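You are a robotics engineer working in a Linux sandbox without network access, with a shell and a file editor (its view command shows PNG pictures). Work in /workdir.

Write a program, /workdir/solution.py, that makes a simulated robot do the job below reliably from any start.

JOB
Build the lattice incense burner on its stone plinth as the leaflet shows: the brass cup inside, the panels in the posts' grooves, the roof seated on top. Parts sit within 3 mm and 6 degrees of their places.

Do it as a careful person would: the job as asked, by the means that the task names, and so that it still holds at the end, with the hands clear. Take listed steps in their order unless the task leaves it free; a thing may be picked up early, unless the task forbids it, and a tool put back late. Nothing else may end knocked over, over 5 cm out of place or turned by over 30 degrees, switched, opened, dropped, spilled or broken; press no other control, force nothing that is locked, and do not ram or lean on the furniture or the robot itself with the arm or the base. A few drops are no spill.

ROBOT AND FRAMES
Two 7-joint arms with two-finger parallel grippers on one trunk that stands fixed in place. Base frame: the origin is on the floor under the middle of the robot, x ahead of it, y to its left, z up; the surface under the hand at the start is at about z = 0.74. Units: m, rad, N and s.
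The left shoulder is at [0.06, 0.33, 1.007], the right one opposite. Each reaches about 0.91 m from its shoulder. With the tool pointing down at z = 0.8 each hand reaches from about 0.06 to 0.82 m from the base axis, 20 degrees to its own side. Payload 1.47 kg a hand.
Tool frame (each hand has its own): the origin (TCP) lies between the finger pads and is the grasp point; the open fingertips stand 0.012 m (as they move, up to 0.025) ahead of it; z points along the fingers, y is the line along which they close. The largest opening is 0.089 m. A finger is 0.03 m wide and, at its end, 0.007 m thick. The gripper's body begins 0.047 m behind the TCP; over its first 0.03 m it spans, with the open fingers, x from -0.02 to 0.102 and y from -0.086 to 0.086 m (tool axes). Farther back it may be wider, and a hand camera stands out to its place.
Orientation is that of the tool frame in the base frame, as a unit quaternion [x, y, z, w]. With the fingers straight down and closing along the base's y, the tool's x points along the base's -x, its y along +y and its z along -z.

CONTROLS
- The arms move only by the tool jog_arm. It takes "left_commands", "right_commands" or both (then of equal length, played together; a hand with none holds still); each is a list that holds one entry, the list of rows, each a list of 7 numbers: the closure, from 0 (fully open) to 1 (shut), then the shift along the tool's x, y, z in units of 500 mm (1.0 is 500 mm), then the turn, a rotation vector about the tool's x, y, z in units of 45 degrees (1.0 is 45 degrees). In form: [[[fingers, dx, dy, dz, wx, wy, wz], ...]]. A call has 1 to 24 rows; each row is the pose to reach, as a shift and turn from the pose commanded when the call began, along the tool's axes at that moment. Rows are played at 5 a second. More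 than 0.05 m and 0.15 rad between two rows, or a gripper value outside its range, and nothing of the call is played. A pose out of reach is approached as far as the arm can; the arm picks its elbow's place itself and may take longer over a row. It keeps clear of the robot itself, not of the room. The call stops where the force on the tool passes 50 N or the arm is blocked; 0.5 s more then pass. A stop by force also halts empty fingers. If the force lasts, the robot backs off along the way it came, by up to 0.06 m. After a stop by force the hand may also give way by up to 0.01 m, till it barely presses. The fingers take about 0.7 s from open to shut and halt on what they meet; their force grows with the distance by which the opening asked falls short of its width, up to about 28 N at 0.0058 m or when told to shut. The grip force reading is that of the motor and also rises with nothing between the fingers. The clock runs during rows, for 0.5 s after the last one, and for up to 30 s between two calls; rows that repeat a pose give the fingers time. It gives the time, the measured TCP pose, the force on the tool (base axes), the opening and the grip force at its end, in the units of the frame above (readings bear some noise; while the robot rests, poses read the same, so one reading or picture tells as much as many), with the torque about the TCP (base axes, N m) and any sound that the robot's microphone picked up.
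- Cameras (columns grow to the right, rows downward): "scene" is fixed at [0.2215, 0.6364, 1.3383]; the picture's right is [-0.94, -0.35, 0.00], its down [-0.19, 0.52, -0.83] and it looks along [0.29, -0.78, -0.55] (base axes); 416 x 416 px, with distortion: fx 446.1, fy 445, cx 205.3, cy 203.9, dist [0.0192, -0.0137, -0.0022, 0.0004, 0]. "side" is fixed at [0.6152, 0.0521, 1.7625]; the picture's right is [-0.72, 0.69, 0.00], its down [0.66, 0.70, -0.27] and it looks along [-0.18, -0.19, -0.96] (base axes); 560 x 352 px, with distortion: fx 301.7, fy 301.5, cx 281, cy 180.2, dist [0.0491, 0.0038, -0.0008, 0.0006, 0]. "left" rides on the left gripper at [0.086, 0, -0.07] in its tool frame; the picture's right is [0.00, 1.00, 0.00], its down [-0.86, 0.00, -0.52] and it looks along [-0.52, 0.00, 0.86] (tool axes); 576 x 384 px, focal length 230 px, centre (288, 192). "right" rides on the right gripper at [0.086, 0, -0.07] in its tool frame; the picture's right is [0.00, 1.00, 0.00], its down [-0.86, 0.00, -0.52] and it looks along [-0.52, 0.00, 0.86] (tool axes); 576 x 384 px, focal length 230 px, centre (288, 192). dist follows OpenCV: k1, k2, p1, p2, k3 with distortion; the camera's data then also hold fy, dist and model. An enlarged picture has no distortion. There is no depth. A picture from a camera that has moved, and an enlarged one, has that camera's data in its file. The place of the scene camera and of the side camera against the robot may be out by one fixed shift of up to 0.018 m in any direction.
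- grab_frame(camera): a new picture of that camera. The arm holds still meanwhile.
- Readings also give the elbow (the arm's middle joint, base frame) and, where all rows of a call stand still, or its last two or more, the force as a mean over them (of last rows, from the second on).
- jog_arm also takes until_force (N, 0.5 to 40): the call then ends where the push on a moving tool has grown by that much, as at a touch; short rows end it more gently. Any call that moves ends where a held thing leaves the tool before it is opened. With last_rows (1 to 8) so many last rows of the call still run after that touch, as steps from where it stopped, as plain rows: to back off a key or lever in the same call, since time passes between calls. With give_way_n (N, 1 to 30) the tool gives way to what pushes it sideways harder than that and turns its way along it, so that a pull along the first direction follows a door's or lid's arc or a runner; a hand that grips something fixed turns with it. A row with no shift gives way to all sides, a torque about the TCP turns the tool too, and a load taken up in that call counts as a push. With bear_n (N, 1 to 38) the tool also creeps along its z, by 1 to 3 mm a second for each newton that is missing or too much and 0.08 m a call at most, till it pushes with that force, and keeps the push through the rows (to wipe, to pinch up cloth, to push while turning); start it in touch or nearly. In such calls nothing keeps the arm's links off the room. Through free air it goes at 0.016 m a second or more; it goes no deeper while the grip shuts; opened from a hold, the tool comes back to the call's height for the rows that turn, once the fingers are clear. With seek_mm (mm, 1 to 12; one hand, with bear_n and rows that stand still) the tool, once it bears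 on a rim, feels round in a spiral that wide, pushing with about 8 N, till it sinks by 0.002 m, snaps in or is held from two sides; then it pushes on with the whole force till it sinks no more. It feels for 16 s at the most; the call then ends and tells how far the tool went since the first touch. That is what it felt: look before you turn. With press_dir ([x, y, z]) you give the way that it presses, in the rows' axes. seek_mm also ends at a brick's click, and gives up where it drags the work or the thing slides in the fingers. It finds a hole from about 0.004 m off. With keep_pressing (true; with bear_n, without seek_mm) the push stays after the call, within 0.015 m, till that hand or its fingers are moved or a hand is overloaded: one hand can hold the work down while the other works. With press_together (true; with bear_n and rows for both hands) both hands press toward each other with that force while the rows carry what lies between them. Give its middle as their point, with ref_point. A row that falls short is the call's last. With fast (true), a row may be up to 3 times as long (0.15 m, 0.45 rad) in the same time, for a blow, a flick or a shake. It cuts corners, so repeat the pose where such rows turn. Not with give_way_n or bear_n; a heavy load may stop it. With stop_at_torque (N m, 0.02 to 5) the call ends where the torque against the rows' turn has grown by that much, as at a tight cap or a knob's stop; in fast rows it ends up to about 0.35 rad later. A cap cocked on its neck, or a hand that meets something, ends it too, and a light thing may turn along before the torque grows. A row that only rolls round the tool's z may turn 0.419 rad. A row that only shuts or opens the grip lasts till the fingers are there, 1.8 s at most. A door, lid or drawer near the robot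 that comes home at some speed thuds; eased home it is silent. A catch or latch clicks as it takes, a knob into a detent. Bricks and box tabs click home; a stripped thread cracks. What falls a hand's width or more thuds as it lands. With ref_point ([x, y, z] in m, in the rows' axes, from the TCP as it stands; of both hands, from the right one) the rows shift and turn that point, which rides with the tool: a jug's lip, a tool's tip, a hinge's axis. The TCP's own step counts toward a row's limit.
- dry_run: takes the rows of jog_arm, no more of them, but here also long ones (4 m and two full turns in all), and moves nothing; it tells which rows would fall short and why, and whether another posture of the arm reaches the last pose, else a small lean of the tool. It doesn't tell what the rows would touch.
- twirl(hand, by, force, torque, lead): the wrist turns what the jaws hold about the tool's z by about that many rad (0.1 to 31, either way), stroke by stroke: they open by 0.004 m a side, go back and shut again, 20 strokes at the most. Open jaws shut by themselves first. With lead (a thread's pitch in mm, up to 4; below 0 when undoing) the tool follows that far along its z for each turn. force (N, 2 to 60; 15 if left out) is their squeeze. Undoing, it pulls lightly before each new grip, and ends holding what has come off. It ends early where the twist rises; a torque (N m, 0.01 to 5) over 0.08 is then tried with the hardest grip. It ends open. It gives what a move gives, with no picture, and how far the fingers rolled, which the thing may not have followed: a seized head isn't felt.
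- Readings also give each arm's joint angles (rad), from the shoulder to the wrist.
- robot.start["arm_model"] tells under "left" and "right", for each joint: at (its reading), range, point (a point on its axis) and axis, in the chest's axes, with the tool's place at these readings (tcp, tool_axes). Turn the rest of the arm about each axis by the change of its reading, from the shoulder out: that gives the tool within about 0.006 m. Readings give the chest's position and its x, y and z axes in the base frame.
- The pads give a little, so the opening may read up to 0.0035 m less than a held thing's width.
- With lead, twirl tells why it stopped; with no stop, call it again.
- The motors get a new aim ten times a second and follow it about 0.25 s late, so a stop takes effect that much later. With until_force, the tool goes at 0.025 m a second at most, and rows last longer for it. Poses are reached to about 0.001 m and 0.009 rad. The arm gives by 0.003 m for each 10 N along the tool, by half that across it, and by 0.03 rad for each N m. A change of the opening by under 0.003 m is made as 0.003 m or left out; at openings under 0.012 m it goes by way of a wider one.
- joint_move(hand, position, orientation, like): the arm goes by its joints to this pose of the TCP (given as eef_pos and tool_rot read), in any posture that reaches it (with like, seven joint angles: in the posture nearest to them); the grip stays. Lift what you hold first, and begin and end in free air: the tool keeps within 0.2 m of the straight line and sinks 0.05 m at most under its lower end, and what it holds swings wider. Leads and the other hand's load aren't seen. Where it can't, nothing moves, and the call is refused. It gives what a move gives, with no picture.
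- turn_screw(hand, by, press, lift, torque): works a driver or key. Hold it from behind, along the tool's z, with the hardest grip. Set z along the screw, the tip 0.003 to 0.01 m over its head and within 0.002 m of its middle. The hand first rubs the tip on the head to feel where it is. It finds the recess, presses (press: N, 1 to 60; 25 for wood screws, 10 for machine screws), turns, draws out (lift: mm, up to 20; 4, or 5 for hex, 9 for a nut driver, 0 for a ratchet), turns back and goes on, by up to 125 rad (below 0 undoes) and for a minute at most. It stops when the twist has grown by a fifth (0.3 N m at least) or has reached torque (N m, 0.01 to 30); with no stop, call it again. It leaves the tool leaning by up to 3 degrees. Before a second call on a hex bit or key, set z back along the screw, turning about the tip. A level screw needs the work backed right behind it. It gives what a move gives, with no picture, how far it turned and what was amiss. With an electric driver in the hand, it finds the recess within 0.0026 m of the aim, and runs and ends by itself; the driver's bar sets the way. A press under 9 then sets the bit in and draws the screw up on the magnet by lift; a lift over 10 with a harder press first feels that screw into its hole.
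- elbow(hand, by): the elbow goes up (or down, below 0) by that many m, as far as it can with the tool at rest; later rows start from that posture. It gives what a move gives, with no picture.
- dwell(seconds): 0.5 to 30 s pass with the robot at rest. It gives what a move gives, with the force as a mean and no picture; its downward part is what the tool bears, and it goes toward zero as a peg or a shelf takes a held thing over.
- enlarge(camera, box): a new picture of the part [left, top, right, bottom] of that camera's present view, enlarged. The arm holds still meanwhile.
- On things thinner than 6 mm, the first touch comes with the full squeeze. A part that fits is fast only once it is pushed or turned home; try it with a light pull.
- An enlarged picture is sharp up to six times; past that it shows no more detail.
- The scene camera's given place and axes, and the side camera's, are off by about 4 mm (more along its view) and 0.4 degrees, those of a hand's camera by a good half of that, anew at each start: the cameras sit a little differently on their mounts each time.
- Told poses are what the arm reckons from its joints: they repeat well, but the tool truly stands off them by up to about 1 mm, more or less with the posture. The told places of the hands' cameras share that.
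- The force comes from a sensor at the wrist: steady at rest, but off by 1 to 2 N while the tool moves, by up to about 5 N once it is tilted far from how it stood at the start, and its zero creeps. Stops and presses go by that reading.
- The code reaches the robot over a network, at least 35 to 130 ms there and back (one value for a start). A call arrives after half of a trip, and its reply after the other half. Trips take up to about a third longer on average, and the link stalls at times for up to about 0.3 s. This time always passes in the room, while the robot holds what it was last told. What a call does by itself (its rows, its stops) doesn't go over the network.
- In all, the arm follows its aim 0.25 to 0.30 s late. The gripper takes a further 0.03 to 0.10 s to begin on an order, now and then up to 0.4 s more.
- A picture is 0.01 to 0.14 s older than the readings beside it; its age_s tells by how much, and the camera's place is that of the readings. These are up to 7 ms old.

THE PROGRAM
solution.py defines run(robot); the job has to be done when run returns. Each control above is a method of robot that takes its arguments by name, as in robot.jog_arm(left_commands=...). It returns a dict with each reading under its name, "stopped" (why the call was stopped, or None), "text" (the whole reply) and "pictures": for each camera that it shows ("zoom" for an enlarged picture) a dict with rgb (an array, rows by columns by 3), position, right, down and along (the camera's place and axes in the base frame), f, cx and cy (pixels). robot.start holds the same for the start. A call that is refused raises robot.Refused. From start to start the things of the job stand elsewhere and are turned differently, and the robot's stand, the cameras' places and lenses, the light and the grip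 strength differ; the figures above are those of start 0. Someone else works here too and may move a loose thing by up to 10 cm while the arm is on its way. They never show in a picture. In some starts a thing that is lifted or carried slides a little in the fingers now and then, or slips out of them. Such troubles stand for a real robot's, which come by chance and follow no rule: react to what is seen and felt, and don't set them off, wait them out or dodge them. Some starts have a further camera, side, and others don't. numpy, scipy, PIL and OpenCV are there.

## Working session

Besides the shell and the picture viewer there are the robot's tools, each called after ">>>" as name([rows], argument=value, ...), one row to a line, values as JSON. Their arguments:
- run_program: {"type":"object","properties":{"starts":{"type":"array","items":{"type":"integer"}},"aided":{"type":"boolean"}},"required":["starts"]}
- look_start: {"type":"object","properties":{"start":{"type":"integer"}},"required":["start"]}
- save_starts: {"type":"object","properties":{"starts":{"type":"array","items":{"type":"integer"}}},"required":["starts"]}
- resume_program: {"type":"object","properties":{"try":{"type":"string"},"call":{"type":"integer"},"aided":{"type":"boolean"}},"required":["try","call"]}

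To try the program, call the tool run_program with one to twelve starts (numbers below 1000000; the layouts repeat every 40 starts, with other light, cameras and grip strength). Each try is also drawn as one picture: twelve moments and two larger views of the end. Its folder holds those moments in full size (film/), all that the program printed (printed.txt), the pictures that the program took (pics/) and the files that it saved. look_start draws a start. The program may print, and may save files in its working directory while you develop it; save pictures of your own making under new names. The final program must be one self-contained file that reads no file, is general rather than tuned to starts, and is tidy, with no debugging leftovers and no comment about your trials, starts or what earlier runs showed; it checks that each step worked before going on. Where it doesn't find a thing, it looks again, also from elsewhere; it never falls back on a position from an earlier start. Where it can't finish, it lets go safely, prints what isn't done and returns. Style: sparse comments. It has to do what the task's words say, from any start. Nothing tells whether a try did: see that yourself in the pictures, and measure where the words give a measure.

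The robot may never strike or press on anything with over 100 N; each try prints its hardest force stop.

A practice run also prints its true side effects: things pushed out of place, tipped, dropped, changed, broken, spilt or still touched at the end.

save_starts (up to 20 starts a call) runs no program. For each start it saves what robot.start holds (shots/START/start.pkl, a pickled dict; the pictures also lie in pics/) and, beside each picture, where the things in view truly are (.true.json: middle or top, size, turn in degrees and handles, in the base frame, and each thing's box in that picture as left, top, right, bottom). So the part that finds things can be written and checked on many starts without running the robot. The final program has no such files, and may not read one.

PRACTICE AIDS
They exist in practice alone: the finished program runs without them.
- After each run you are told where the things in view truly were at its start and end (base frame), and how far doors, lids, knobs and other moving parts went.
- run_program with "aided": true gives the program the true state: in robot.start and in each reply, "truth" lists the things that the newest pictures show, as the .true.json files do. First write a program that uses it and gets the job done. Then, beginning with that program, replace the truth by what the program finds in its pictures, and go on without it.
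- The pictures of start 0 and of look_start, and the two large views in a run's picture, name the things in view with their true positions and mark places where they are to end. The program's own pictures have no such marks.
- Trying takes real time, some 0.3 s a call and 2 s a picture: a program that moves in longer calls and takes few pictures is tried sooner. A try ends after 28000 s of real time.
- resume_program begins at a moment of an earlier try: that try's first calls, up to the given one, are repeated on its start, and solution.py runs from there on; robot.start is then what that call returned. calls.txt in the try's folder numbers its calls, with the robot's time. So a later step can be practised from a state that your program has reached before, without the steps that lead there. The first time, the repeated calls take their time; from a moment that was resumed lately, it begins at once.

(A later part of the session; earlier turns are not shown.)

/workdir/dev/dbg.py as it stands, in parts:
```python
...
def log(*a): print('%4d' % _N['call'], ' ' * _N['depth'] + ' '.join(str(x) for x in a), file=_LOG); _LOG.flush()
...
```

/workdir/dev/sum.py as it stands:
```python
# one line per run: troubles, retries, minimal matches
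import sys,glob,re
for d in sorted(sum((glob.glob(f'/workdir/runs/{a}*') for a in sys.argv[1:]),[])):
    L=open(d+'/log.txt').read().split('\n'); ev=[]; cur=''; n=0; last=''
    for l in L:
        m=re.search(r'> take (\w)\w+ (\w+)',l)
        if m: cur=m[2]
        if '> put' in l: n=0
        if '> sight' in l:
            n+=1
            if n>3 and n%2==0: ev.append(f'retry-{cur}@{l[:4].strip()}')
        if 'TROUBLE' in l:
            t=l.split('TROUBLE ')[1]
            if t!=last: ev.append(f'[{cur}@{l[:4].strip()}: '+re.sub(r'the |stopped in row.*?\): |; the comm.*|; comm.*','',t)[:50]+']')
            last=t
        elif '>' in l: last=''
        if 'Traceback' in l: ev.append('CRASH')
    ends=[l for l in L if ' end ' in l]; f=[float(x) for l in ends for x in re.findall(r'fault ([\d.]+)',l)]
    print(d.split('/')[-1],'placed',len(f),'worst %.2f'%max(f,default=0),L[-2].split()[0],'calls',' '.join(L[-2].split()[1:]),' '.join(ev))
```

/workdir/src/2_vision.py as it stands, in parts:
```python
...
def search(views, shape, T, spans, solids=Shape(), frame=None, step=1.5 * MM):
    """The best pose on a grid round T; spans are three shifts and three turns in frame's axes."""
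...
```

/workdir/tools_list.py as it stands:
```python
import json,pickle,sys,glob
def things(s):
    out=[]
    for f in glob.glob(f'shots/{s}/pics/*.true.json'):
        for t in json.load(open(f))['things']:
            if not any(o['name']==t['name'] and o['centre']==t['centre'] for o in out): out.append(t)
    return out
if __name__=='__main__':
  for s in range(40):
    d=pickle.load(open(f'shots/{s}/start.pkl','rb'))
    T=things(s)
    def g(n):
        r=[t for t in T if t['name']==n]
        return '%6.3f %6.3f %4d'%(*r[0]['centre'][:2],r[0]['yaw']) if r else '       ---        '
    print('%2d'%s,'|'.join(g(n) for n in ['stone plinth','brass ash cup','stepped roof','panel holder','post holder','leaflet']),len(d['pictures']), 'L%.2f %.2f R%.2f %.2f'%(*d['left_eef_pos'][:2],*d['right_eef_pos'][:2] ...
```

>>> run_program(starts=[2,3,4,5,6,7,9,10,11,12,14,15], aided=true)

```text
start 2: the program ran to its end; ended at 515 s after 427 calls; force stops 0; side effects: none; picture: runs/020_start2/film.png
truly, at the start (base frame, m): brass ash cup middle [0.655, -0.387, 0.752], turned 52.0 degrees; grooved post middle [0.558, 0.342, 0.797], turned -86.0 degrees; grooved post middle [0.563, 0.278, 0.797], turned 4.0 degrees; grooved post middle [0.567, 0.213, 0.797], turned -86.0 degrees; grooved post middle [0.572, 0.148, 0.797], turned -176.0 degrees; lattice panel middle [0.455, -0.207, 0.787], turned -27.0 degrees; lattice panel middle [0.434, -0.246, 0.787], turned -27.0 degrees; lattice panel middle [0.414, -0.285, 0.787], turned -27.0 degrees; lattice panel middle [0.394, -0.324, 0.787], turned -27.0 degrees; stepped roof middle [0.411, 0.172, 0.769], turned -136.0 degrees; stone plinth middle [0.54, -0.04, 0.754], turned -90.0 degrees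; panel holder middle [0.424, -0.266, 0.753], turned -117.0 degrees; post holder middle [0.565, 0.245, 0.75], turned -86.0 degrees; leaflet middle [0.753, 0.061, 0.873], turned -94.0 degrees
truly, at the end (base frame, m): brass ash cup middle [0.541, -0.039, 0.774], turned 83.0 degrees; grooved post middle [0.582, 0.002, 0.801], turned 179.0 degrees; grooved post middle [0.498, -0.082, 0.801], turned 1.0 degrees; grooved post middle [0.498, 0.002, 0.801], turned -90.0 degrees; grooved post middle [0.582, -0.082, 0.801], turned 90.0 degrees; lattice panel middle [0.54, -0.082, 0.809], turned 1.0 degrees; lattice panel middle [0.54, 0.003, 0.809], turned 0.0 degrees; lattice panel middle [0.498, -0.039, 0.809], turned 90.0 degrees; lattice panel middle [0.582, -0.039, 0.809], turned 90.0 degrees; stepped roof middle [0.54, -0.039, 0.874], turned 180.0 degrees; swivel cover middle [0.5, 0.58, 0.746], turned -87.0 degrees; black thumb nut middle [0.41, 0.56, 0.752], turned -90.0 degrees; brass collar middle [0.41, 0.65, 0.744], turned -90.0 degrees; dark tier middle [0.6, 0.58, 0.751], turned -93.0 degrees; bottom tier middle [0.55, 0.78, 0.793], turned -90.0 degrees; carousel disc middle [0.527, -0.84, 0.765], turned -70.0 degrees

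start 3: the program ran to its end; ended at 260 s after 194 calls; force stops 0; side effects: none; picture: runs/020_start3/film.png
truly, at the start (base frame, m): brass ash cup middle [0.355, -0.237, 0.752], turned -143.0 degrees; grooved post middle [0.615, 0.333, 0.797], turned -90.0 degrees; grooved post middle [0.614, 0.268, 0.797], turned 0.0 degrees; grooved post middle [0.614, 0.203, 0.797], turned -90.0 degrees; grooved post middle [0.613, 0.138, 0.797], turned 180.0 degrees; lattice panel middle [0.559, -0.163, 0.787], turned 24.0 degrees; lattice panel middle [0.577, -0.204, 0.787], turned 24.0 degrees; lattice panel middle [0.595, -0.244, 0.787], turned 24.0 degrees; lattice panel middle [0.613, -0.284, 0.787], turned 24.0 degrees; stepped roof middle [0.42, 0.138, 0.769], turned -139.0 degrees; swivel cover middle [0.5, 0.58, 0.746], turned -87.0 degrees; brass collar middle [0.41, 0.65, 0.744], turned -90.0 degrees; black thumb nut middle [0.41, 0.56, 0.752], turned -90.0 degrees; dark tier middle [0.6, 0.58, 0.751], turned -93.0 degrees; bottom tier middle [0.55, 0.78, 0.793], turned -90.0 degrees; panel holder middle [0.586, -0.224, 0.753], turned -66.0 degrees
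truly, at the end (base frame, m): brass ash cup middle [0.541, -0.04, 0.774], turned -142.0 degrees; grooved post middle [0.571, 0.118, 0.75], turned -164.0 degrees; grooved post middle [0.614, 0.268, 0.797], turned 0.0 degrees; grooved post middle [0.582, 0.002, 0.801], turned -180.0 degrees; grooved post middle [0.582, -0.082, 0.801], turned 90.0 degrees; lattice panel middle [0.559, -0.163, 0.787], turned 24.0 degrees; lattice panel middle [0.577, -0.204, 0.787], turned 24.0 degrees; lattice panel middle [0.595, -0.244, 0.787], turned 24.0 degrees; lattice panel middle [0.613, -0.284, 0.787], turned 24.0 degrees; stepped roof middle [0.42, 0.138, 0.769], turned -139.0 degrees; swivel cover middle [0.5, 0.58, 0.746], turned -87.0 degrees; black thumb nut middle [0.41, 0.56, 0.752], turned -90.0 degrees; brass collar middle [0.41, 0.65, 0.744], turned -90.0 degrees; dark tier middle [0.6, 0.58, 0.751], turned -93.0 degrees; bottom tier middle [0.55, 0.78, 0.793], turned -90.0 degrees; carousel disc middle [0.527, -0.84, 0.765], turned -70.0 degrees
Not finished: the post could not be seated

start 4: the program ran to its end; ended at 504 s after 418 calls; force stops 0; side effects: none; picture: runs/020_start4/film.png
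truly, at the start (base frame, m): brass ash cup middle [0.65, -0.366, 0.752], turned -159.0 degrees; grooved post middle [0.613, 0.329, 0.797], turned -94.0 degrees; grooved post middle [0.608, 0.264, 0.797], turned -4.0 degrees; grooved post middle [0.603, 0.199, 0.797], turned -94.0 degrees; grooved post middle [0.598, 0.135, 0.797], turned 176.0 degrees; lattice panel middle [0.488, -0.196, 0.787], turned -6.0 degrees; lattice panel middle [0.483, -0.24, 0.787], turned -6.0 degrees; lattice panel middle [0.478, -0.284, 0.787], turned -6.0 degrees; lattice panel middle [0.474, -0.328, 0.787], turned -6.0 degrees; stepped roof middle [0.482, 0.19, 0.769], turned 79.0 degrees; panel holder middle [0.481, -0.262, 0.753], turned -96.0 degrees; post holder middle [0.606, 0.232, 0.75], turned -94.0 degrees; stone plinth middle [0.59, -0.04, 0.754], turned -90.0 degrees
truly, at the end (base frame, m): brass ash cup middle [0.59, -0.04, 0.774], turned -129.0 degrees; grooved post middle [0.632, 0.002, 0.801], turned -180.0 degrees; grooved post middle [0.548, -0.082, 0.801], turned -1.0 degrees; grooved post middle [0.548, 0.002, 0.801], turned -90.0 degrees; grooved post middle [0.632, -0.082, 0.801], turned 90.0 degrees; lattice panel middle [0.59, -0.082, 0.809], turned 0.0 degrees; lattice panel middle [0.59, 0.002, 0.809], turned 0.0 degrees; lattice panel middle [0.549, -0.04, 0.809], turned 90.0 degrees; lattice panel middle [0.632, -0.04, 0.809], turned 90.0 degrees; stepped roof middle [0.591, -0.039, 0.874], turned 90.0 degrees; black thumb nut middle [0.46, 0.56, 0.752], turned -90.0 degrees; swivel cover middle [0.55, 0.58, 0.746], turned -87.0 degrees; dark tier middle [0.65, 0.58, 0.751], turned -93.0 degrees; carousel disc middle [0.577, -0.84, 0.765], turned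 -70.0 degrees

start 5: the program ran to its end; ended at 504 s after 405 calls; force stops 0; side effects: none; picture: runs/020_start5/film.png
truly, at the start (base frame, m): brass ash cup middle [0.548, -0.267, 0.752], turned -162.0 degrees; grooved post middle [0.736, 0.295, 0.797], turned -97.0 degrees; grooved post middle [0.728, 0.23, 0.797], turned -7.0 degrees; grooved post middle [0.72, 0.166, 0.797], turned -97.0 degrees; grooved post middle [0.712, 0.101, 0.797], turned 173.0 degrees; lattice panel middle [0.669, -0.195, 0.787], turned -7.0 degrees; lattice panel middle [0.663, -0.239, 0.787], turned -7.0 degrees; lattice panel middle [0.657, -0.282, 0.787], turned -7.0 degrees; lattice panel middle [0.651, -0.326, 0.787], turned -7.0 degrees; stepped roof middle [0.574, 0.186, 0.769], turned -133.0 degrees; brass collar middle [0.51, 0.65, 0.744], turned -90.0 degrees; black thumb nut middle [0.51, 0.56, 0.752], turned -90.0 degrees; swivel cover middle [0.6, 0.58, 0.746], turned -87.0 degrees; bottom tier middle [0.65, 0.78, 0.793], turned -90.0 degrees; dark tier middle [0.7, 0.58, 0.751], turned -93.0 degrees; panel holder middle [0.66, -0.261, 0.753], turned -97.0 degrees
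truly, at the end (base frame, m): brass ash cup middle [0.64, -0.039, 0.774], turned -132.0 degrees; grooved post middle [0.682, 0.002, 0.801], turned 180.0 degrees; grooved post middle [0.598, -0.081, 0.801], turned 0.0 degrees; grooved post middle [0.598, 0.002, 0.801], turned -90.0 degrees; grooved post middle [0.682, -0.081, 0.801], turned 90.0 degrees; lattice panel middle [0.64, -0.081, 0.809], turned 0.0 degrees; lattice panel middle [0.64, 0.003, 0.809], turned 0.0 degrees; lattice panel middle [0.598, -0.039, 0.809], turned 90.0 degrees; lattice panel middle [0.682, -0.039, 0.809], turned 90.0 degrees; stepped roof middle [0.639, -0.038, 0.875], turned 180.0 degrees; black thumb nut middle [0.51, 0.56, 0.752], turned -90.0 degrees; brass collar middle [0.51, 0.65, 0.744], turned -90.0 degrees; swivel cover middle [0.6, 0.58, 0.746], turned -87.0 degrees; bottom tier middle [0.65, 0.78, 0.793], turned -90.0 degrees; dark tier middle [0.7, 0.58, 0.751], turned -93.0 degrees; carousel disc middle [0.627, -0.84, 0.765], turned -70.0 degrees

start 6: the program ran to its end; ended at 513 s after 430 calls; force stops 0; side effects: none; picture: runs/020_start6/film.png
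truly, at the start (base frame, m): brass ash cup middle [0.375, 0.028, 0.752], turned -135.0 degrees; grooved post middle [0.594, 0.312, 0.797], turned -81.0 degrees; grooved post middle [0.604, 0.248, 0.797], turned 9.0 degrees; grooved post middle [0.614, 0.184, 0.797], turned -81.0 degrees; grooved post middle [0.624, 0.119, 0.797], turned -171.0 degrees; lattice panel middle [0.442, -0.161, 0.787], turned -21.0 degrees; lattice panel middle [0.426, -0.203, 0.787], turned -21.0 degrees; lattice panel middle [0.411, -0.244, 0.787], turned -21.0 degrees; lattice panel middle [0.395, -0.285, 0.787], turned -21.0 degrees; stepped roof middle [0.437, 0.199, 0.769], turned 85.0 degrees; brass collar middle [0.41, 0.65, 0.744], turned -90.0 degrees; panel holder middle [0.418, -0.223, 0.753], turned -111.0 degrees; swivel cover middle [0.5, 0.58, 0.746], turned -87.0 degrees; black thumb nut middle [0.41, 0.56, 0.752], turned -90.0 degrees; bottom tier middle [0.55, 0.78, 0.793], turned -90.0 degrees; dark tier middle [0.6, 0.58, 0.751], turned -93.0 degrees
truly, at the end (base frame, m): brass ash cup middle [0.54, -0.039, 0.774], turned -165.0 degrees; grooved post middle [0.498, 0.002, 0.801], turned -90.0 degrees; grooved post middle [0.498, -0.082, 0.801], turned 0.0 degrees; grooved post middle [0.582, 0.002, 0.801], turned 180.0 degrees; grooved post middle [0.582, -0.082, 0.801], turned 90.0 degrees; lattice panel middle [0.541, -0.082, 0.809], turned 0.0 degrees; lattice panel middle [0.541, 0.002, 0.809], turned 0.0 degrees; lattice panel middle [0.498, -0.039, 0.809], turned 91.0 degrees; lattice panel middle [0.582, -0.04, 0.809], turned 90.0 degrees; stepped roof middle [0.54, -0.04, 0.875], turned 90.0 degrees; swivel cover middle [0.5, 0.58, 0.746], turned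 -87.0 degrees; black thumb nut middle [0.41, 0.56, 0.752], turned -90.0 degrees; brass collar middle [0.41, 0.65, 0.744], turned -90.0 degrees; dark tier middle [0.6, 0.58, 0.751], turned -93.0 degrees; bottom tier middle [0.55, 0.78, 0.793], turned -90.0 degrees; carousel disc middle [0.527, -0.84, 0.765], turned -70.0 degrees

start 7: the program ran to its end; ended at 489 s after 399 calls; force stops 0; side effects: none; picture: runs/020_start7/film.png
truly, at the start (base frame, m): brass ash cup middle [0.497, 0.048, 0.752], turned 20.0 degrees; grooved post middle [0.688, 0.308, 0.797], turned -86.0 degrees; grooved post middle [0.693, 0.243, 0.797], turned 4.0 degrees; grooved post middle [0.698, 0.178, 0.797], turned -86.0 degrees; grooved post middle [0.702, 0.113, 0.797], turned -176.0 degrees; lattice panel middle [0.631, -0.188, 0.787], turned -22.0 degrees; lattice panel middle [0.614, -0.229, 0.787], turned -22.0 degrees; lattice panel middle [0.598, -0.27, 0.787], turned -22.0 degrees; lattice panel middle [0.581, -0.311, 0.787], turned -22.0 degrees; stepped roof middle [0.55, 0.25, 0.769], turned -90.0 degrees; panel holder middle [0.606, -0.249, 0.753], turned -112.0 degrees; brass collar middle [0.51, 0.65, 0.744], turned -90.0 degrees; black thumb nut middle [0.51, 0.56, 0.752], turned -90.0 degrees; swivel cover middle [0.6, 0.58, 0.746], turned -87.0 degrees; stone plinth middle [0.64, -0.04, 0.754], turned -90.0 degrees; bottom tier middle [0.65, 0.78, 0.793], turned -90.0 degrees
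truly, at the end (base frame, m): brass ash cup middle [0.64, -0.04, 0.774], turned 21.0 degrees; grooved post middle [0.598, 0.002, 0.801], turned -91.0 degrees; grooved post middle [0.682, -0.082, 0.801], turned 90.0 degrees; grooved post middle [0.598, -0.082, 0.801], turned -1.0 degrees; grooved post middle [0.682, 0.002, 0.801], turned -180.0 degrees; lattice panel middle [0.64, -0.082, 0.809], turned 0.0 degrees; lattice panel middle [0.64, 0.001, 0.809], turned 0.0 degrees; lattice panel middle [0.598, -0.04, 0.809], turned 91.0 degrees; lattice panel middle [0.682, -0.041, 0.809], turned 90.0 degrees; stepped roof middle [0.64, -0.04, 0.875], turned -90.0 degrees; black thumb nut middle [0.51, 0.56, 0.752], turned -90.0 degrees; brass collar middle [0.51, 0.65, 0.744], turned -90.0 degrees; swivel cover middle [0.6, 0.58, 0.746], turned -87.0 degrees; bottom tier middle [0.65, 0.78, 0.793], turned -90.0 degrees; dark tier middle [0.7, 0.58, 0.751], turned -93.0 degrees; carousel disc middle [0.627, -0.84, 0.765], turned -70.0 degrees

start 9: the program ran to its end; ended at 551 s after 463 calls; force stops 0; side effects: none; picture: runs/020_start9/film.png
truly, at the start (base frame, m): brass ash cup middle [0.387, -0.219, 0.752], turned -65.0 degrees; grooved post middle [0.643, 0.33, 0.797], turned -100.0 degrees; grooved post middle [0.632, 0.266, 0.797], turned -10.0 degrees; grooved post middle [0.621, 0.202, 0.797], turned -100.0 degrees; grooved post middle [0.61, 0.138, 0.797], turned 170.0 degrees; lattice panel middle [0.618, -0.209, 0.787], turned -12.0 degrees; lattice panel middle [0.609, -0.252, 0.787], turned -12.0 degrees; lattice panel middle [0.6, -0.295, 0.787], turned -12.0 degrees; lattice panel middle [0.59, -0.338, 0.787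], turned -12.0 degrees; stepped roof middle [0.423, 0.193, 0.769], turned 167.0 degrees; panel holder middle [0.604, -0.274, 0.753], turned -102.0 degrees; stone plinth middle [0.54, -0.04, 0.754], turned -90.0 degrees; post holder middle [0.627, 0.234, 0.75], turned -100.0 degrees; leaflet middle [0.796, -0.006, 0.873], turned -91.0 degrees
truly, at the end (base frame, m): brass ash cup middle [0.54, -0.039, 0.774], turned -66.0 degrees; grooved post middle [0.498, 0.003, 0.801], turned -90.0 degrees; grooved post middle [0.498, -0.082, 0.801], turned 0.0 degrees; grooved post middle [0.582, 0.002, 0.801], turned 179.0 degrees; grooved post middle [0.582, -0.082, 0.801], turned 89.0 degrees; lattice panel middle [0.541, -0.081, 0.809], turned 0.0 degrees; lattice panel middle [0.541, 0.003, 0.809], turned 0.0 degrees; lattice panel middle [0.498, -0.039, 0.809], turned 90.0 degrees; lattice panel middle [0.582, -0.039, 0.809], turned 90.0 degrees; stepped roof middle [0.54, -0.04, 0.874], turned -180.0 degrees; swivel cover middle [0.5, 0.58, 0.746], turned -87.0 degrees; black thumb nut middle [0.41, 0.56, 0.752], turned -90.0 degrees; brass collar middle [0.41, 0.65, 0.744], turned -90.0 degrees; dark tier middle [0.6, 0.58, 0.751], turned -93.0 degrees; bottom tier middle [0.55, 0.78, 0.793], turned -90.0 degrees; carousel disc middle [0.527, -0.84, 0.765], turned -70.0 degrees

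start 10: the program ran to its end; ended at 484 s after 406 calls; force stops 0; side effects: none; picture: runs/020_start10/film.png
truly, at the start (base frame, m): brass ash cup middle [0.431, -0.097, 0.752], turned 28.0 degrees; grooved post middle [0.595, 0.299, 0.797], turned -88.0 degrees; grooved post middle [0.598, 0.234, 0.797], turned 2.0 degrees; grooved post middle [0.6, 0.169, 0.797], turned -88.0 degrees; grooved post middle [0.602, 0.104, 0.797], turned -178.0 degrees; lattice panel middle [0.591, -0.233, 0.787], turned 8.0 degrees; lattice panel middle [0.597, -0.277, 0.787], turned 8.0 degrees; lattice panel middle [0.604, -0.32, 0.787], turned 8.0 degrees; lattice panel middle [0.61, -0.364, 0.787], turned 8.0 degrees; stepped roof middle [0.433, 0.223, 0.769], turned -50.0 degrees; black thumb nut middle [0.41, 0.56, 0.752], turned -90.0 degrees; brass collar middle [0.41, 0.65, 0.744], turned -90.0 degrees; swivel cover middle [0.5, 0.58, 0.746], turned -87.0 degrees; dark tier middle [0.6, 0.58, 0.751], turned -93.0 degrees; panel holder middle [0.601, -0.299, 0.753], turned -82.0 degrees; bottom tier middle [0.55, 0.78, 0.793], turned -90.0 degrees
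truly, at the end (base frame, m): brass ash cup middle [0.541, -0.04, 0.774], turned 28.0 degrees; grooved post middle [0.582, 0.002, 0.801], turned 180.0 degrees; grooved post middle [0.498, -0.082, 0.801], turned 0.0 degrees; grooved post middle [0.498, 0.002, 0.801], turned -90.0 degrees; grooved post middle [0.582, -0.082, 0.801], turned 89.0 degrees; lattice panel middle [0.582, -0.04, 0.809], turned 90.0 degrees; lattice panel middle [0.497, -0.039, 0.809], turned 90.0 degrees; lattice panel middle [0.54, 0.002, 0.809], turned 0.0 degrees; lattice panel middle [0.54, -0.082, 0.809], turned 0.0 degrees; stepped roof middle [0.54, -0.039, 0.875], turned -90.0 degrees; swivel cover middle [0.5, 0.58, 0.746], turned -87.0 degrees; black thumb nut middle [0.41, 0.56, 0.752], turned -90.0 degrees; brass collar middle [0.41, 0.65, 0.744], turned -90.0 degrees; dark tier middle [0.6, 0.58, 0.751], turned -93.0 degrees; bottom tier middle [0.55, 0.78, 0.793], turned -90.0 degrees; carousel disc middle [0.527, -0.84, 0.765], turned -70.0 degrees

start 11: the program ran to its end; ended at 477 s after 400 calls; force stops 0; side effects: none; picture: runs/020_start11/film.png
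truly, at the start (base frame, m): brass ash cup middle [0.488, -0.077, 0.752], turned 117.0 degrees; grooved post middle [0.708, 0.305, 0.797], turned -92.0 degrees; grooved post middle [0.707, 0.24, 0.797], turned -2.0 degrees; grooved post middle [0.705, 0.175, 0.797], turned -92.0 degrees; grooved post middle [0.703, 0.11, 0.797], turned 178.0 degrees; lattice panel middle [0.65, -0.192, 0.787], turned -23.0 degrees; lattice panel middle [0.633, -0.232, 0.787], turned -23.0 degrees; lattice panel middle [0.615, -0.273, 0.787], turned -23.0 degrees; lattice panel middle [0.598, -0.313, 0.787], turned -23.0 degrees; stepped roof middle [0.502, 0.112, 0.769], turned 90.0 degrees; brass collar middle [0.51, 0.65, 0.744], turned -90.0 degrees; black thumb nut middle [0.51, 0.56, 0.752], turned -90.0 degrees; swivel cover middle [0.6, 0.58, 0.746], turned -87.0 degrees; bottom tier middle [0.65, 0.78, 0.793], turned -90.0 degrees; dark tier middle [0.7, 0.58, 0.751], turned -93.0 degrees; panel holder middle [0.624, -0.252, 0.753], turned -113.0 degrees
truly, at the end (base frame, m): brass ash cup middle [0.641, -0.039, 0.774], turned 116.0 degrees; grooved post middle [0.598, 0.002, 0.801], turned -90.0 degrees; grooved post middle [0.682, -0.082, 0.801], turned 90.0 degrees; grooved post middle [0.598, -0.082, 0.801], turned 1.0 degrees; grooved post middle [0.682, 0.002, 0.801], turned 180.0 degrees; lattice panel middle [0.64, -0.081, 0.809], turned 0.0 degrees; lattice panel middle [0.641, 0.002, 0.809], turned 0.0 degrees; lattice panel middle [0.597, -0.04, 0.809], turned 90.0 degrees; lattice panel middle [0.682, -0.04, 0.809], turned 90.0 degrees; stepped roof middle [0.641, -0.039, 0.875], turned 90.0 degrees; black thumb nut middle [0.51, 0.56, 0.752], turned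 -90.0 degrees; brass collar middle [0.51, 0.65, 0.744], turned -90.0 degrees; swivel cover middle [0.6, 0.58, 0.746], turned -87.0 degrees; bottom tier middle [0.65, 0.78, 0.793], turned -90.0 degrees; dark tier middle [0.7, 0.58, 0.751], turned -93.0 degrees; carousel disc middle [0.627, -0.84, 0.765], turned -70.0 degrees

start 12: the program ran to its end; ended at 497 s after 409 calls; force stops 0; side effects: none; picture: runs/020_start12/film.png
truly, at the start (base frame, m): brass ash cup middle [0.594, 0.205, 0.752], turned 2.0 degrees; grooved post middle [0.726, 0.425, 0.797], turned -93.0 degrees; grooved post middle [0.723, 0.36, 0.797], turned -3.0 degrees; grooved post middle [0.72, 0.295, 0.797], turned -93.0 degrees; grooved post middle [0.716, 0.23, 0.797], turned 177.0 degrees; lattice panel middle [0.631, -0.059, 0.787], turned -22.0 degrees; lattice panel middle [0.615, -0.1, 0.787], turned -22.0 degrees; lattice panel middle [0.599, -0.14, 0.787], turned -22.0 degrees; lattice panel middle [0.582, -0.181, 0.787], turned -22.0 degrees; stepped roof middle [0.59, 0.369, 0.769], turned 85.0 degrees; panel holder middle [0.607, -0.12, 0.753], turned -112.0 degrees; post holder middle [0.721, 0.327, 0.75], turned -93.0 degrees; stone plinth middle [0.64, 0.06, 0.754], turned -90.0 degrees; black thumb nut middle [0.51, 0.66, 0.752], turned -90.0 degrees
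truly, at the end (base frame, m): brass ash cup middle [0.64, 0.06, 0.774], turned -28.0 degrees; grooved post middle [0.598, 0.102, 0.801], turned -90.0 degrees; grooved post middle [0.598, 0.018, 0.801], turned 0.0 degrees; grooved post middle [0.682, 0.102, 0.801], turned 180.0 degrees; grooved post middle [0.682, 0.018, 0.801], turned 90.0 degrees; lattice panel middle [0.682, 0.06, 0.809], turned -91.0 degrees; lattice panel middle [0.641, 0.102, 0.809], turned 0.0 degrees; lattice panel middle [0.641, 0.018, 0.809], turned 0.0 degrees; lattice panel middle [0.599, 0.06, 0.809], turned 90.0 degrees; stepped roof middle [0.641, 0.06, 0.874], turned 91.0 degrees; swivel cover middle [0.6, 0.68, 0.746], turned -87.0 degrees; carousel disc middle [0.627, -0.74, 0.765], turned -70.0 degrees; dark tier middle [0.7, 0.68, 0.751], turned -93.0 degrees

start 14: the program ran to its end; ended at 500 s after 409 calls; force stops 0; side effects: none; picture: runs/020_start14/film.png
truly, at the start (base frame, m): brass ash cup middle [0.471, -0.061, 0.752], turned 111.0 degrees; grooved post middle [0.666, 0.439, 0.797], turned -104.0 degrees; grooved post middle [0.65, 0.376, 0.797], turned -14.0 degrees; grooved post middle [0.635, 0.313, 0.797], turned -104.0 degrees; grooved post middle [0.62, 0.25, 0.797], turned 166.0 degrees; lattice panel middle [0.592, -0.021, 0.787], turned -7.0 degrees; lattice panel middle [0.587, -0.065, 0.787], turned -7.0 degrees; lattice panel middle [0.582, -0.109, 0.787], turned -7.0 degrees; lattice panel middle [0.577, -0.152, 0.787], turned -7.0 degrees; stepped roof middle [0.499, 0.337, 0.769], turned 84.0 degrees; black thumb nut middle [0.51, 0.71, 0.752], turned -90.0 degrees; brass collar middle [0.51, 0.8, 0.744], turned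 -90.0 degrees; carousel disc middle [0.627, -0.69, 0.765], turned -70.0 degrees; swivel cover middle [0.6, 0.73, 0.746], turned -87.0 degrees
truly, at the end (base frame, m): brass ash cup middle [0.64, 0.11, 0.774], turned -128.0 degrees; grooved post middle [0.682, 0.152, 0.801], turned 179.0 degrees; grooved post middle [0.598, 0.068, 0.801], turned 0.0 degrees; grooved post middle [0.598, 0.152, 0.801], turned -90.0 degrees; grooved post middle [0.682, 0.068, 0.801], turned 90.0 degrees; lattice panel middle [0.681, 0.109, 0.809], turned -90.0 degrees; lattice panel middle [0.64, 0.068, 0.809], turned 0.0 degrees; lattice panel middle [0.64, 0.152, 0.809], turned 0.0 degrees; lattice panel middle [0.598, 0.11, 0.809], turned 90.0 degrees; stepped roof middle [0.64, 0.11, 0.875], turned 90.0 degrees; black thumb nut middle [0.51, 0.71, 0.752], turned -90.0 degrees; carousel disc middle [0.627, -0.69, 0.765], turned -70.0 degrees; swivel cover middle [0.6, 0.73, 0.746], turned -87.0 degrees; brass collar middle [0.51, 0.8, 0.744], turned -90.0 degrees; dark tier middle [0.7, 0.73, 0.751], turned -93.0 degrees

start 15: the program ran to its end; ended at 504 s after 425 calls; force stops 0; side effects: none; picture: runs/020_start15/film.png
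truly, at the start (base frame, m): brass ash cup middle [0.534, 0.021, 0.752], turned -162.0 degrees; grooved post middle [0.703, 0.454, 0.797], turned -89.0 degrees; grooved post middle [0.704, 0.389, 0.797], turned 1.0 degrees; grooved post middle [0.705, 0.324, 0.797], turned -89.0 degrees; grooved post middle [0.706, 0.259, 0.797], turned -179.0 degrees; lattice panel middle [0.692, -0.076, 0.787], turned -5.0 degrees; lattice panel middle [0.689, -0.12, 0.787], turned -5.0 degrees; lattice panel middle [0.685, -0.164, 0.787], turned -5.0 degrees; lattice panel middle [0.681, -0.208, 0.787], turned -5.0 degrees; stepped roof middle [0.564, 0.259, 0.769], turned -173.0 degrees; black thumb nut middle [0.51, 0.71, 0.752], turned -90.0 degrees; brass collar middle [0.51, 0.8, 0.744], turned -90.0 degrees; swivel cover middle [0.6, 0.73, 0.746], turned -87.0 degrees; carousel disc middle [0.627, -0.69, 0.765], turned -70.0 degrees
truly, at the end (base frame, m): brass ash cup middle [0.64, 0.109, 0.774], turned 179.0 degrees; grooved post middle [0.598, 0.152, 0.801], turned -91.0 degrees; grooved post middle [0.682, 0.068, 0.801], turned 90.0 degrees; grooved post middle [0.598, 0.068, 0.801], turned 0.0 degrees; grooved post middle [0.682, 0.152, 0.801], turned 180.0 degrees; lattice panel middle [0.682, 0.11, 0.809], turned -90.0 degrees; lattice panel middle [0.64, 0.151, 0.809], turned 0.0 degrees; lattice panel middle [0.64, 0.068, 0.809], turned 0.0 degrees; lattice panel middle [0.598, 0.11, 0.809], turned 91.0 degrees; stepped roof middle [0.64, 0.11, 0.875], turned -179.0 degrees; black thumb nut middle [0.51, 0.71, 0.752], turned -90.0 degrees; carousel disc middle [0.627, -0.69, 0.765], turned -70.0 degrees; swivel cover middle [0.6, 0.73, 0.746], turned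 -87.0 degrees; brass collar middle [0.51, 0.8, 0.744], turned -90.0 degrees; dark tier middle [0.7, 0.73, 0.751], turned -93.0 degrees
```

```bash
cd /workdir; python dev/sum.py 020
```

```text
020_start10 placed 10 worst 0.87 406 calls cpu 31 
020_start11 placed 10 worst 0.69 400 calls cpu 31 
020_start12 placed 10 worst 0.66 409 calls cpu 31 retry-post@171
020_start14 placed 10 worst 0.47 409 calls cpu 32 
020_start15 placed 10 worst 0.69 425 calls cpu 33 [cup@50: left arm held thing left tool] [post@166: post faces another way]
020_start2 placed 10 worst 0.67 427 calls cpu 33 retry-post@104 retry-post@188
020_start3 placed 3 worst 0.27 194 calls cpu 19 [post@85: left arm held thing left tool] [post@94: post is not where it was] [post@105: post is not where it was] [post@116: post is not where it was]
020_start4 placed 10 worst 0.71 418 calls cpu 31 [post@121: left arm held thing left tool]
020_start5 placed 10 worst 0.66 405 calls cpu 31 
020_start6 placed 10 worst 0.81 430 calls cpu 33 [post@157: post faces another way] retry-post@225
020_start7 placed 10 worst 0.72 399 calls cpu 30 
020_start9 placed 10 worst 0.62 463 calls cpu 34 retry-cup@64 retry-cup@76 retry-cup@88 retry-post@212 retry-post@259
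```

```bash
cd /workdir; cat > dev/dev.py <<'E'
# big truth-minus-believed deviations
import sys,glob,re,numpy as np
lim=float(sys.argv[1])
for d in sorted(sum((glob.glob(f'/workdir/runs/{a}*') for a in sys.argv[2:]),[])):
    for l in open(d+'/log.txt'):
        m=re.search(r'(TRUTH|LOCATE).*believed \[(.*?)\] yaw \S+ tilt (\d+)',l)
        if m and (np.linalg.norm(np.array(m[2].split(),float))>lim or int(m[3])>2): print(d[-11:].split('/')[-1],re.sub(r'\s+',' ',l).replace('minus believed ','')[:120])
E
python dev/dev.py 3 020; grep -h -B3 -A1 "left the tool" runs/020*/log.txt | grep -v "fit \|TROUBLE" | cut -c1-170
```

```text
020_start10  230 LOCATE True lattice panel [-2.69 -0.39 -2.26] yaw 8 tilt 0 (593.6 -232.6 747.8|-171.7 0.1) 
020_start10  237 TRUTH lattice panel [-0.15 -3.38 -6.76] yaw 90 tilt 2 (582.1 -40.7 873.3|-90.0 0.1) 
020_start10  309 TRUTH lattice panel [-0.15 -0.92 -5.97] yaw 90 tilt 1 (498.1 -40.2 874.5|-90.0 0.2) 
020_start10  335 LOCATE True lattice panel [-2.26 -0.16 -2.84] yaw 8 tilt 0 (606.2 -319.8 748.3|-171.7 0.1) 
020_start10  338 LOCATE True lattice panel [-4.62 -0.71 -3.03] yaw 8 tilt 0 (608.5 -319.3 748.5|-171.8 0.2) 
020_start10  345 TRUTH lattice panel [-4.45 -0.07 -2.93] yaw 0 tilt 0 (539.3 2.2 875.4|-180.0 0.2) 
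020_start10  359 TRUTH lattice panel [-1.17 -0.33 -4.06] yaw 0 tilt 0 (541.1 2.3 771.6|180.0 0.1) 
020_start11  121 TRUTH grooved post [ 0.6 0.11 -5.51] yaw 90 tilt 1 (682.3 -80.9 789.5|89.9 0.3) 
020_start11  222 LOCATE True lattice panel [-1.25 -0.04 -3.72] yaw -23 tilt 0 (599.3 -312.9 749.2|156.5 0.1) 
020_start11  225 LOCATE True lattice panel [-3.97 1.4 -3.06] yaw -23 tilt 0 (602.0 -314.3 748.6|156.5 0.2) 
020_start11  232 TRUTH lattice panel [-0.89 -3.57 -2.76] yaw 89 tilt 0 (683.0 -40.5 874.3|-90.7 0.1) 
020_start11  259 LOCATE True lattice panel [-2.64 0.15 -2.14] yaw -23 tilt 0 (652.7 -192.1 747.6|156.4 0.1) 
020_start11  294 LOCATE True lattice panel [-3.06 0.43 -3.01] yaw -24 tilt 0 (618.1 -273.4 748.5|156.4 0.1) 
020_start11  297 LOCATE True lattice panel [-5.05 1.25 -3.44] yaw -24 tilt 0 (620.0 -274.2 748.9|156.4 0.1) 
020_start11  303 TRUTH lattice panel [-0.45 -4.81 -2.74] yaw 90 tilt 0 (599.3 -39.1 874.2|-89.8 0.2) 
020_start11  329 LOCATE True lattice panel [-2.49 0.99 -2.83] yaw -24 tilt 0 (635.5 -232.9 748.3|156.4 0.1) 
020_start12  232 LOCATE True lattice panel [-3.33 0.61 -1.41] yaw -22 tilt 0 (634.2 -59.5 746.9|158.4 0.2) 
020_start14  197 TRUTH grooved post [-0.12 0.7 3.2 ] yaw -90 tilt 0 (597.2 151.3 788.8|-90.0 0.0) 
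020_start14  227 LOCATE True lattice panel [-4.03 0.81 -3.09] yaw -7 tilt 0 (595.9 -21.8 748.6|173.7 0.2) 
020_start14  234 TRUTH lattice panel [-0.36 4.23 -2.5 ] yaw -91 tilt 0 (682.6 109.7 873.0|89.6 0.3) 
020_start14  271 TRUTH lattice panel [-2.03 -0.06 -2.3 ] yaw 0 tilt 0 (639.9 68.1 873.8|-179.7 0.2) 
020_start14  305 LOCATE True lattice panel [-1.96 0.84 -3.08] yaw -6 tilt 0 (578.8 -152.8 748.6|173.9 0.2) 
020_start14  311 TRUTH lattice panel [ 0.3 -2.49 -1.88] yaw 90 tilt 0 (597.6 109.3 872.4|-89.9 0.3) 
020_start14  339 LOCATE True lattice panel [-2.87 -0.12 -1.87] yaw -6 tilt 0 (584.8 -108.9 747.4|173.9 0.1) 
020_start14  342 LOCATE True lattice panel [-5.15 0.2 -2.45] yaw -6 tilt 0 (587.0 -109.2 747.9|174.0 0.2) 
020_start14  349 TRUTH lattice panel [-6.07 -0.26 -2.15] yaw 0 tilt 0 (641.2 153.3 873.6|-179.4 0.2) 
020_start15  29 LOCATE False grooved post [-0.52 -3.02 1.85] yaw -89 tilt 0 (705.5 327.0 744.1|91.1 0.0) 
020_start15  43 LOCATE True brass ash cup [-0.12 -1.6 3.82] yaw -162 tilt 0 (534.1 22.6 736.2|0.0 0.0) 
020_start15  46 LOCATE True brass ash cup [ 0.38 -1.33 3.21] yaw -162 tilt 0 (533.6 22.3 736.8|0.0 0.1) 
020_start15  402 TRUTH stepped roof [-2.83 -1.33 0.6 ] yaw -180 tilt 0 (640.8 110.3 873.9|0.5 0.2) 
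020_start2  320 LOCATE True lattice panel [-2.42 0.87 -2.42] yaw -27 tilt 0 (416.3 -284.8 747.9|152.5 0.2) 
020_start3  90 LOCATE True grooved post [ -1.51 -61.47 1.13] yaw 0 tilt 0 (615.6 329.4 744.9|-90.3 0.1) 
020_start3  94 LOCATE False grooved post [ -1.51 -61.47 1.13] yaw 0 tilt 0 (615.6 329.4 744.9|-90.3 0.1) 
020_start3  97 LOCATE False grooved post [ -1.51 -61.47 1.13] yaw 0 tilt 0 (615.6 329.4 744.9|-90.3 0.1) 
020_start3  105 LOCATE False grooved post [ -1.26 -61.44 1.02] yaw 0 tilt 0 (615.3 329.4 745.0|-90.3 0.1) 
020_start3  108 LOCATE False grooved post [ -1.26 -61.44 1.02] yaw 0 tilt 0 (615.3 329.4 745.0|-90.3 0.1) 
020_start3  116 LOCATE False grooved post [ -1.58 -61.46 1.04] yaw 0 tilt 0 (615.6 329.4 745.0|-90.4 0.1) 
020_start3  119 LOCATE True grooved post [ -1.82 -65.74 1.05] yaw 0 tilt 0 (615.8 333.7 744.9|-0.1 0.0) 
020_start4  47 TRUTH brass ash cup [ 1.3 0.3 -9.29] yaw -129 tilt 0 (589.7 -39.3 789.3|30.3 0.2) 
020_start4  211 TRUTH grooved post [ 1.15 0.11 -13.79] yaw -90 tilt 0 (546.8 3.1 789.8|-90.3 0.3) 
020_start4  394 TRUTH stepped roof [ 0.46 0.34 -4.37] yaw 92 tilt 0 (589.6 -39.3 874.9|89.8 0.1) 
020_start7  375 TRUTH stepped roof [ 0.23 -0.08 -4.13] yaw -93 tilt 1 (639.9 -39.9 874.6|0.3 0.3) 
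020_start9  285 LOCATE True lattice panel [-2.94 0.62 -1.77] yaw -12 tilt 0 (592.9 -338.6 747.3|168.0 0.1) 
020_start9  288 LOCATE True lattice panel [-4.3 0.98 -2.32] yaw -12 tilt 0 (594.1 -338.9 747.8|167.9 0.3) 
020_start9  294 TRUTH lattice panel [ 0.51 -3.58 -1.92] yaw 90 tilt 0 (583.5 -40.5 874.4|-90.2 0.2) 
020_start9  295 TRUTH lattice panel [-0.62 -3.76 -2.23] yaw 90 tilt 0 (583.6 -40.3 874.7|-90.3 0.1) 
020_start9  324 LOCATE True lattice panel [-3.05 0.43 -1.79] yaw -12 tilt 0 (620.9 -209.4 747.3|167.9 0.2) 
020_start9  330 TRUTH lattice panel [-3.54 0.16 -0.89] yaw 0 tilt 0 (540.5 -82.2 874.4|179.8 0.1) 
020_start9  331 TRUTH lattice panel [-2.97 -0.19 -1.07] yaw 0 tilt 0 (541.0 -81.8 874.6|179.8 0.1) 
020_start9  356 LOCATE True lattice panel [-2.43 0.01 -2. ] yaw -12 tilt 0 (602.4 -294.9 747.5|168.0 0.1) 
  46  LOCATE True brass ash cup minus believed [ 0.38 -1.33  3.21] yaw -162 tilt 0 (533.6 22.3 736.8|0.0 0.1)
  49 > put (640.6 110.7 761.9|-29.8 0.0) twist -0.16 stretch 0.521
  50  move left {} to (533.6 22.2 830.9|-0.0 174.3) err [-0.05  0.82  0.24] 3 mrad open 0.0  stopped in row 3 (left hand): the held thing left the tool
  50 > recover [ 0.8  0.4 -0.2  1.9  0.   0.7  0.6] [-0.9 -0.1  0.2  1.9  0.2  1.1 -0.8]
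--
  80  LOCATE True grooved post minus believed [1.06 0.97 1.12] yaw -90 tilt 0 (614.0 332.0 744.9|-90.1 0.0)
  83 > put (581.8 2.7 750.1|-179.9 0.0) twist -1.01 stretch 0.536
  85  TEXT heard: thud
  85  move left {} to (581.8 3.0 967.3|-89.9 174.3) err [ 0.28  0.95 -0.63] 10 mrad open 0.0  stopped in row 13 (left hand): the held thing left the tool
  85 > recover [-0.1  0.6  0.8  1.4 -0.4  1.2 -0.8] [ 0.7 -0.3 -1.2  1.9 -0.2  1.1 -0.5]
--
 117  LOCATE True grooved post minus believed [0.11 0.16 1.01] yaw 176 tilt 0 (598.0 134.9 745.0|175.7 0.1)
 120 > put (631.9 -81.4 750.6|90.0 0.0) twist -0.95 stretch 0.622
 121  TEXT heard: thud
 121  move left {} to (597.9 134.7 982.5|-4.4 174.1) err [-0.96 -0.15 -0.01] 2 mrad open 0.0  stopped in row 6 (left hand): the held thing left the tool
 121 > recover [-0.1  0.3  0.6  1.7 -0.2  1.1  0.4] [ 0.5 -0.5 -0.7  2.4  0.2  1.   1.8]
```

```bash
cd /workdir; cat > dev/moved.py <<'E'
import sys,glob,re,numpy as np
sys.path.insert(0,'/workdir'); import os; os.chdir('/workdir')
from tools_list import things
for d in sorted(sum((glob.glob(f'runs/{a}*') for a in sys.argv[1:]),[])):
    s=int(d.split('start')[1])%40; T=things(s); out=[]
    for l in open(d+'/log.txt'):
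        m=re.search(r'> take \w+ (\w+) \((\S+) (\S+)',l)
        if m:
            c=[t for t in T if m[1] in t['name'] and 'holder' not in t['name']]
            if c:
                e=min(np.hypot(t['centre'][0]*1e3-float(m[2]),t['centre'][1]*1e3-float(m[3])) for t in c)
                if e>8: out.append('%s@%s %.0f'%(m[1],l[:4].strip(),e))
    if out: print(d,out)
E
python dev/moved.py 019 020; grep -B6 "faces another" runs/020_start6/log.txt runs/020_start15/log.txt -h| cut -c1-150; sed -n '/read_grooves/,/take/p' runs/020_start6/log.txt | cut -c1-90 | grep -v LOC;  sed -n '/read_grooves/,/take/p' runs/020_start15/log.txt | cut -c1-90 | grep -v LOC
```

```text
 154 > take left post (595.1 313.8 746.1|9.3 0.0) tilt 0.10 twist 0.19 stretch 0.442
 157  fit locate POST pic [67] q 0.81 (594.8 312.0 745.0|8.7 0.1) d [ -0.6   -0.17  -1.05  -2.14  -0.97 -10.74]
 157  fit locate POST pic [67] q 0.64 (594.7 312.1 745.1|98.7 0.1) d [ -0.08   0.63  -0.95  -1.     1.23 -10.41]
 157  fit locate POST pic [67] q 0.74 (594.8 312.1 745.3|-171.2 0.1) d [ 0.54  0.11 -0.81  1.19  0.87 -7.81]
 157  fit locate POST pic [67] q 0.89 (594.9 312.0 745.2|-81.2 0.1) d [ 0.19 -0.53 -0.93  0.85 -2.06 -8.27]
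 157  LOCATE True grooved post minus believed [-0.79 -0.12  0.83] yaw -81 tilt 0 (594.9 312.0 745.2|-81.2 0.1)
 157  ! TROUBLE the post faces another way
--
 163 > take left post (703.0 456.6 746.4|1.1 0.0) tilt 0.10 twist -0.18 stretch 0.560
 166  fit locate POST pic [70] q 0.81 (703.6 455.6 745.5|0.9 0.1) d [-0.95  0.48 -0.9  -0.99 -0.04 -2.25]
 166  fit locate POST pic [70] q 0.61 (703.5 455.6 745.5|90.8 0.1) d [ 0.47  1.03 -0.96 -0.41  0.97 -3.87]
 166  fit locate POST pic [70] q 0.71 (703.6 455.6 745.6|-179.1 0.0) d [ 0.91 -0.46 -0.79  0.79  0.21 -2.65]
 166  fit locate POST pic [70] q 0.88 (703.6 455.6 745.6|-89.0 0.0) d [-0.46 -0.9  -0.81  0.01 -0.86 -0.84]
 166  LOCATE True grooved post minus believed [-0.62 -1.62  0.39] yaw -89 tilt 0 (703.6 455.6 745.6|-89.0 0.0)
 166  ! TROUBLE the post faces another way
  25 > read_grooves [ 0.2  0.1  0.4  2.2 -0.1  0.3  0.1] [ 0.6 -0.3 -1.2  1.9 -0.1  1.1 -0
  27  fit locate POST pic [12] q 0.54 (624.4 119.5 745.3|99.0 0.0) d [-0.33 -0.14 -0.01  0
  27  fit locate POST pic [12] q 0.66 (624.4 119.5 745.4|-171.2 0.0) d [-0.13  0.36  0.05 
  27  fit locate POST pic [12] q 0.45 (624.4 119.5 745.4|-81.3 0.0) d [0.35 0.15 0.03 0.03
  27  fit locate POST pic [12] q 0.33 (624.4 119.5 745.3|8.9 0.0) d [ 0.16 -0.32 -0.01  0.
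  29  fit locate POST pic [13] q 0.27 (621.8 184.6 745.3|98.2 0.0) d [ 0.95  0.31 -0.06 -0
  29  fit locate POST pic [13] q 0.29 (621.8 184.5 745.5|-172.2 0.0) d [ 0.32 -0.78  0.13 
  29  fit locate POST pic [13] q 0.31 (621.7 184.4 745.5|-82.6 0.0) d [-0.72 -0.42  0.2   
  29  fit locate POST pic [13] q 0.27 (621.8 184.6 745.3|8.1 0.0) d [-0.32  0.91 -0.05 -0.
  29  > find_again [ 0.   0.1  0.2  2.4 -0.   0.2  0. ] [ 0.6 -0.3 -1.2  1.9 -0.1  1.1 -0.
  33   best_of ? q 0.44 (609.5 215.5 740.1|-80.9 0.0) [14, 15]
  35  fit locate POST pic [16] q 0.60 (604.9 248.1 745.9|-80.9 0.0) d [-0.49  0.61 -0.13 -
  35  fit locate POST pic [16] q 0.79 (604.9 248.1 745.9|9.1 0.0) d [ 0.59  0.51 -0.2  -0.
  35  fit locate POST pic [16] q 0.63 (604.8 248.1 745.9|99.1 0.0) d [ 0.5  -0.59 -0.2   0
  35  fit locate POST pic [16] q 0.44 (604.9 248.1 745.9|-171.0 0.0) d [-0.61 -0.47 -0.17 
  37  fit locate POST pic [17] q 0.64 (614.5 183.7 745.7|-81.2 0.0) d [-0.39 -0.07 -0.34 -
  37  fit locate POST pic [17] q 0.53 (614.5 183.8 745.7|9.0 0.0) d [-0.05  0.44 -0.38 -0.
  37  fit locate POST pic [17] q 0.39 (614.6 183.8 745.8|98.9 0.0) d [ 0.42  0.01 -0.29  0
  37  fit locate POST pic [17] q 0.50 (614.5 183.7 745.8|-171.4 0.0) d [ 0.05 -0.34 -0.26 
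  39  fit locate POST pic [18] q 0.51 (624.5 119.5 745.7|-81.4 0.0) d [-0.39 -0.33 -0.36  
  39  fit locate POST pic [18] q 0.40 (624.6 119.6 745.6|8.9 0.0) d [-0.32  0.46 -0.49 -0.
  39  fit locate POST pic [18] q 0.58 (624.5 119.6 745.6|99.0 0.0) d [ 0.46  0.36 -0.43  0
  39  fit locate POST pic [18] q 0.69 (624.5 119.5 745.7|-171.3 0.0) d [ 0.36 -0.4  -0.33 
  41 DRY every row is in reach
  41 > take right cup (378.8 28.7 737.9|-0.0 0.0) tilt 0.10 twist 0.20 stretch 0.380
  25 > read_grooves [ 0.5  0.2 -0.1  2.2  0.   0.3 -0. ] [-0.9 -0.1  0.2  1.9  0.2  1.1 -0
  27  fit locate POST pic [12] q 0.60 (706.1 260.6 744.7|91.1 0.0) d [ 0.08  0.64  0.55 -0
  27  fit locate POST pic [12] q 0.73 (706.1 260.6 744.7|-179.0 0.0) d [ 0.66 -0.07  0.57 
  27  fit locate POST pic [12] q 0.52 (706.1 260.6 744.6|-89.0 0.0) d [-0.07 -0.65  0.43  
  27  fit locate POST pic [12] q 0.39 (706.1 260.6 744.5|1.1 0.0) d [-0.63  0.08  0.38 -0.
  29  fit locate POST pic [13] q 0.32 (712.1 325.3 744.1|90.5 0.0) d [  1.2   -0.51  -0.04
  29  fit locate POST pic [13] q 0.31 (712.0 325.3 744.3|-179.3 0.0) d [-0.49 -1.18  0.16 
  29  fit locate POST pic [13] q 0.34 (712.0 325.3 744.3|-89.3 0.0) d [-1.2   0.49  0.11 -
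  29  fit locate POST pic [13] q 0.35 (712.1 325.4 744.1|0.5 0.0) d [  0.51   1.22  -0.01 
  29  > find_again [ 0.3  0.3 -0.3  2.1  0.2  0.3 -0.1] [-0.9 -0.1  0.2  1.9  0.2  1.1 -0.
  33   best_of ? q 0.50 (704.3 357.7 739.8|-88.8 0.0) [14, 15]
  35  fit locate POST pic [16] q 0.61 (704.4 390.3 745.6|-88.9 0.0) d [-0.16  0.72 -0.23 -
  35  fit locate POST pic [16] q 0.77 (704.4 390.3 745.5|1.3 0.0) d [ 0.7   0.17 -0.3  -0.
  35  fit locate POST pic [16] q 0.61 (704.4 390.3 745.5|91.2 0.0) d [ 0.15 -0.72 -0.29  0
  35  fit locate POST pic [16] q 0.45 (704.4 390.3 745.6|-178.9 0.0) d [-0.74 -0.14 -0.28 
  37  fit locate POST pic [17] q 0.70 (705.1 325.6 745.5|-89.1 0.0) d [-0.39  0.09 -0.37 -
  37  fit locate POST pic [17] q 0.61 (705.1 325.6 745.5|1.0 0.0) d [ 0.12  0.4  -0.34 -0.
  37  fit locate POST pic [17] q 0.46 (705.1 325.6 745.6|90.9 0.0) d [ 0.38 -0.15 -0.2   0
  37  fit locate POST pic [17] q 0.56 (705.1 325.5 745.7|-179.3 0.0) d [-0.13 -0.36 -0.17 
  39  fit locate POST pic [18] q 0.54 (706.2 260.7 745.6|-89.0 0.0) d [-0.49 -0.1  -0.24  
  39  fit locate POST pic [18] q 0.44 (706.2 260.7 745.5|1.1 0.0) d [-0.07  0.53 -0.32 -0.
  39  fit locate POST pic [18] q 0.64 (706.2 260.7 745.7|91.2 0.0) d [ 0.54  0.08 -0.18 -0
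  39  fit locate POST pic [18] q 0.73 (706.2 260.7 745.7|-179.0 0.0) d [ 0.1  -0.5  -0.14 
  40 DRY every row is in reach
  40 > take left cup (536.7 20.9 736.2|-0.0 0.0) tilt 0.10 twist 0.58 stretch 0.472
```

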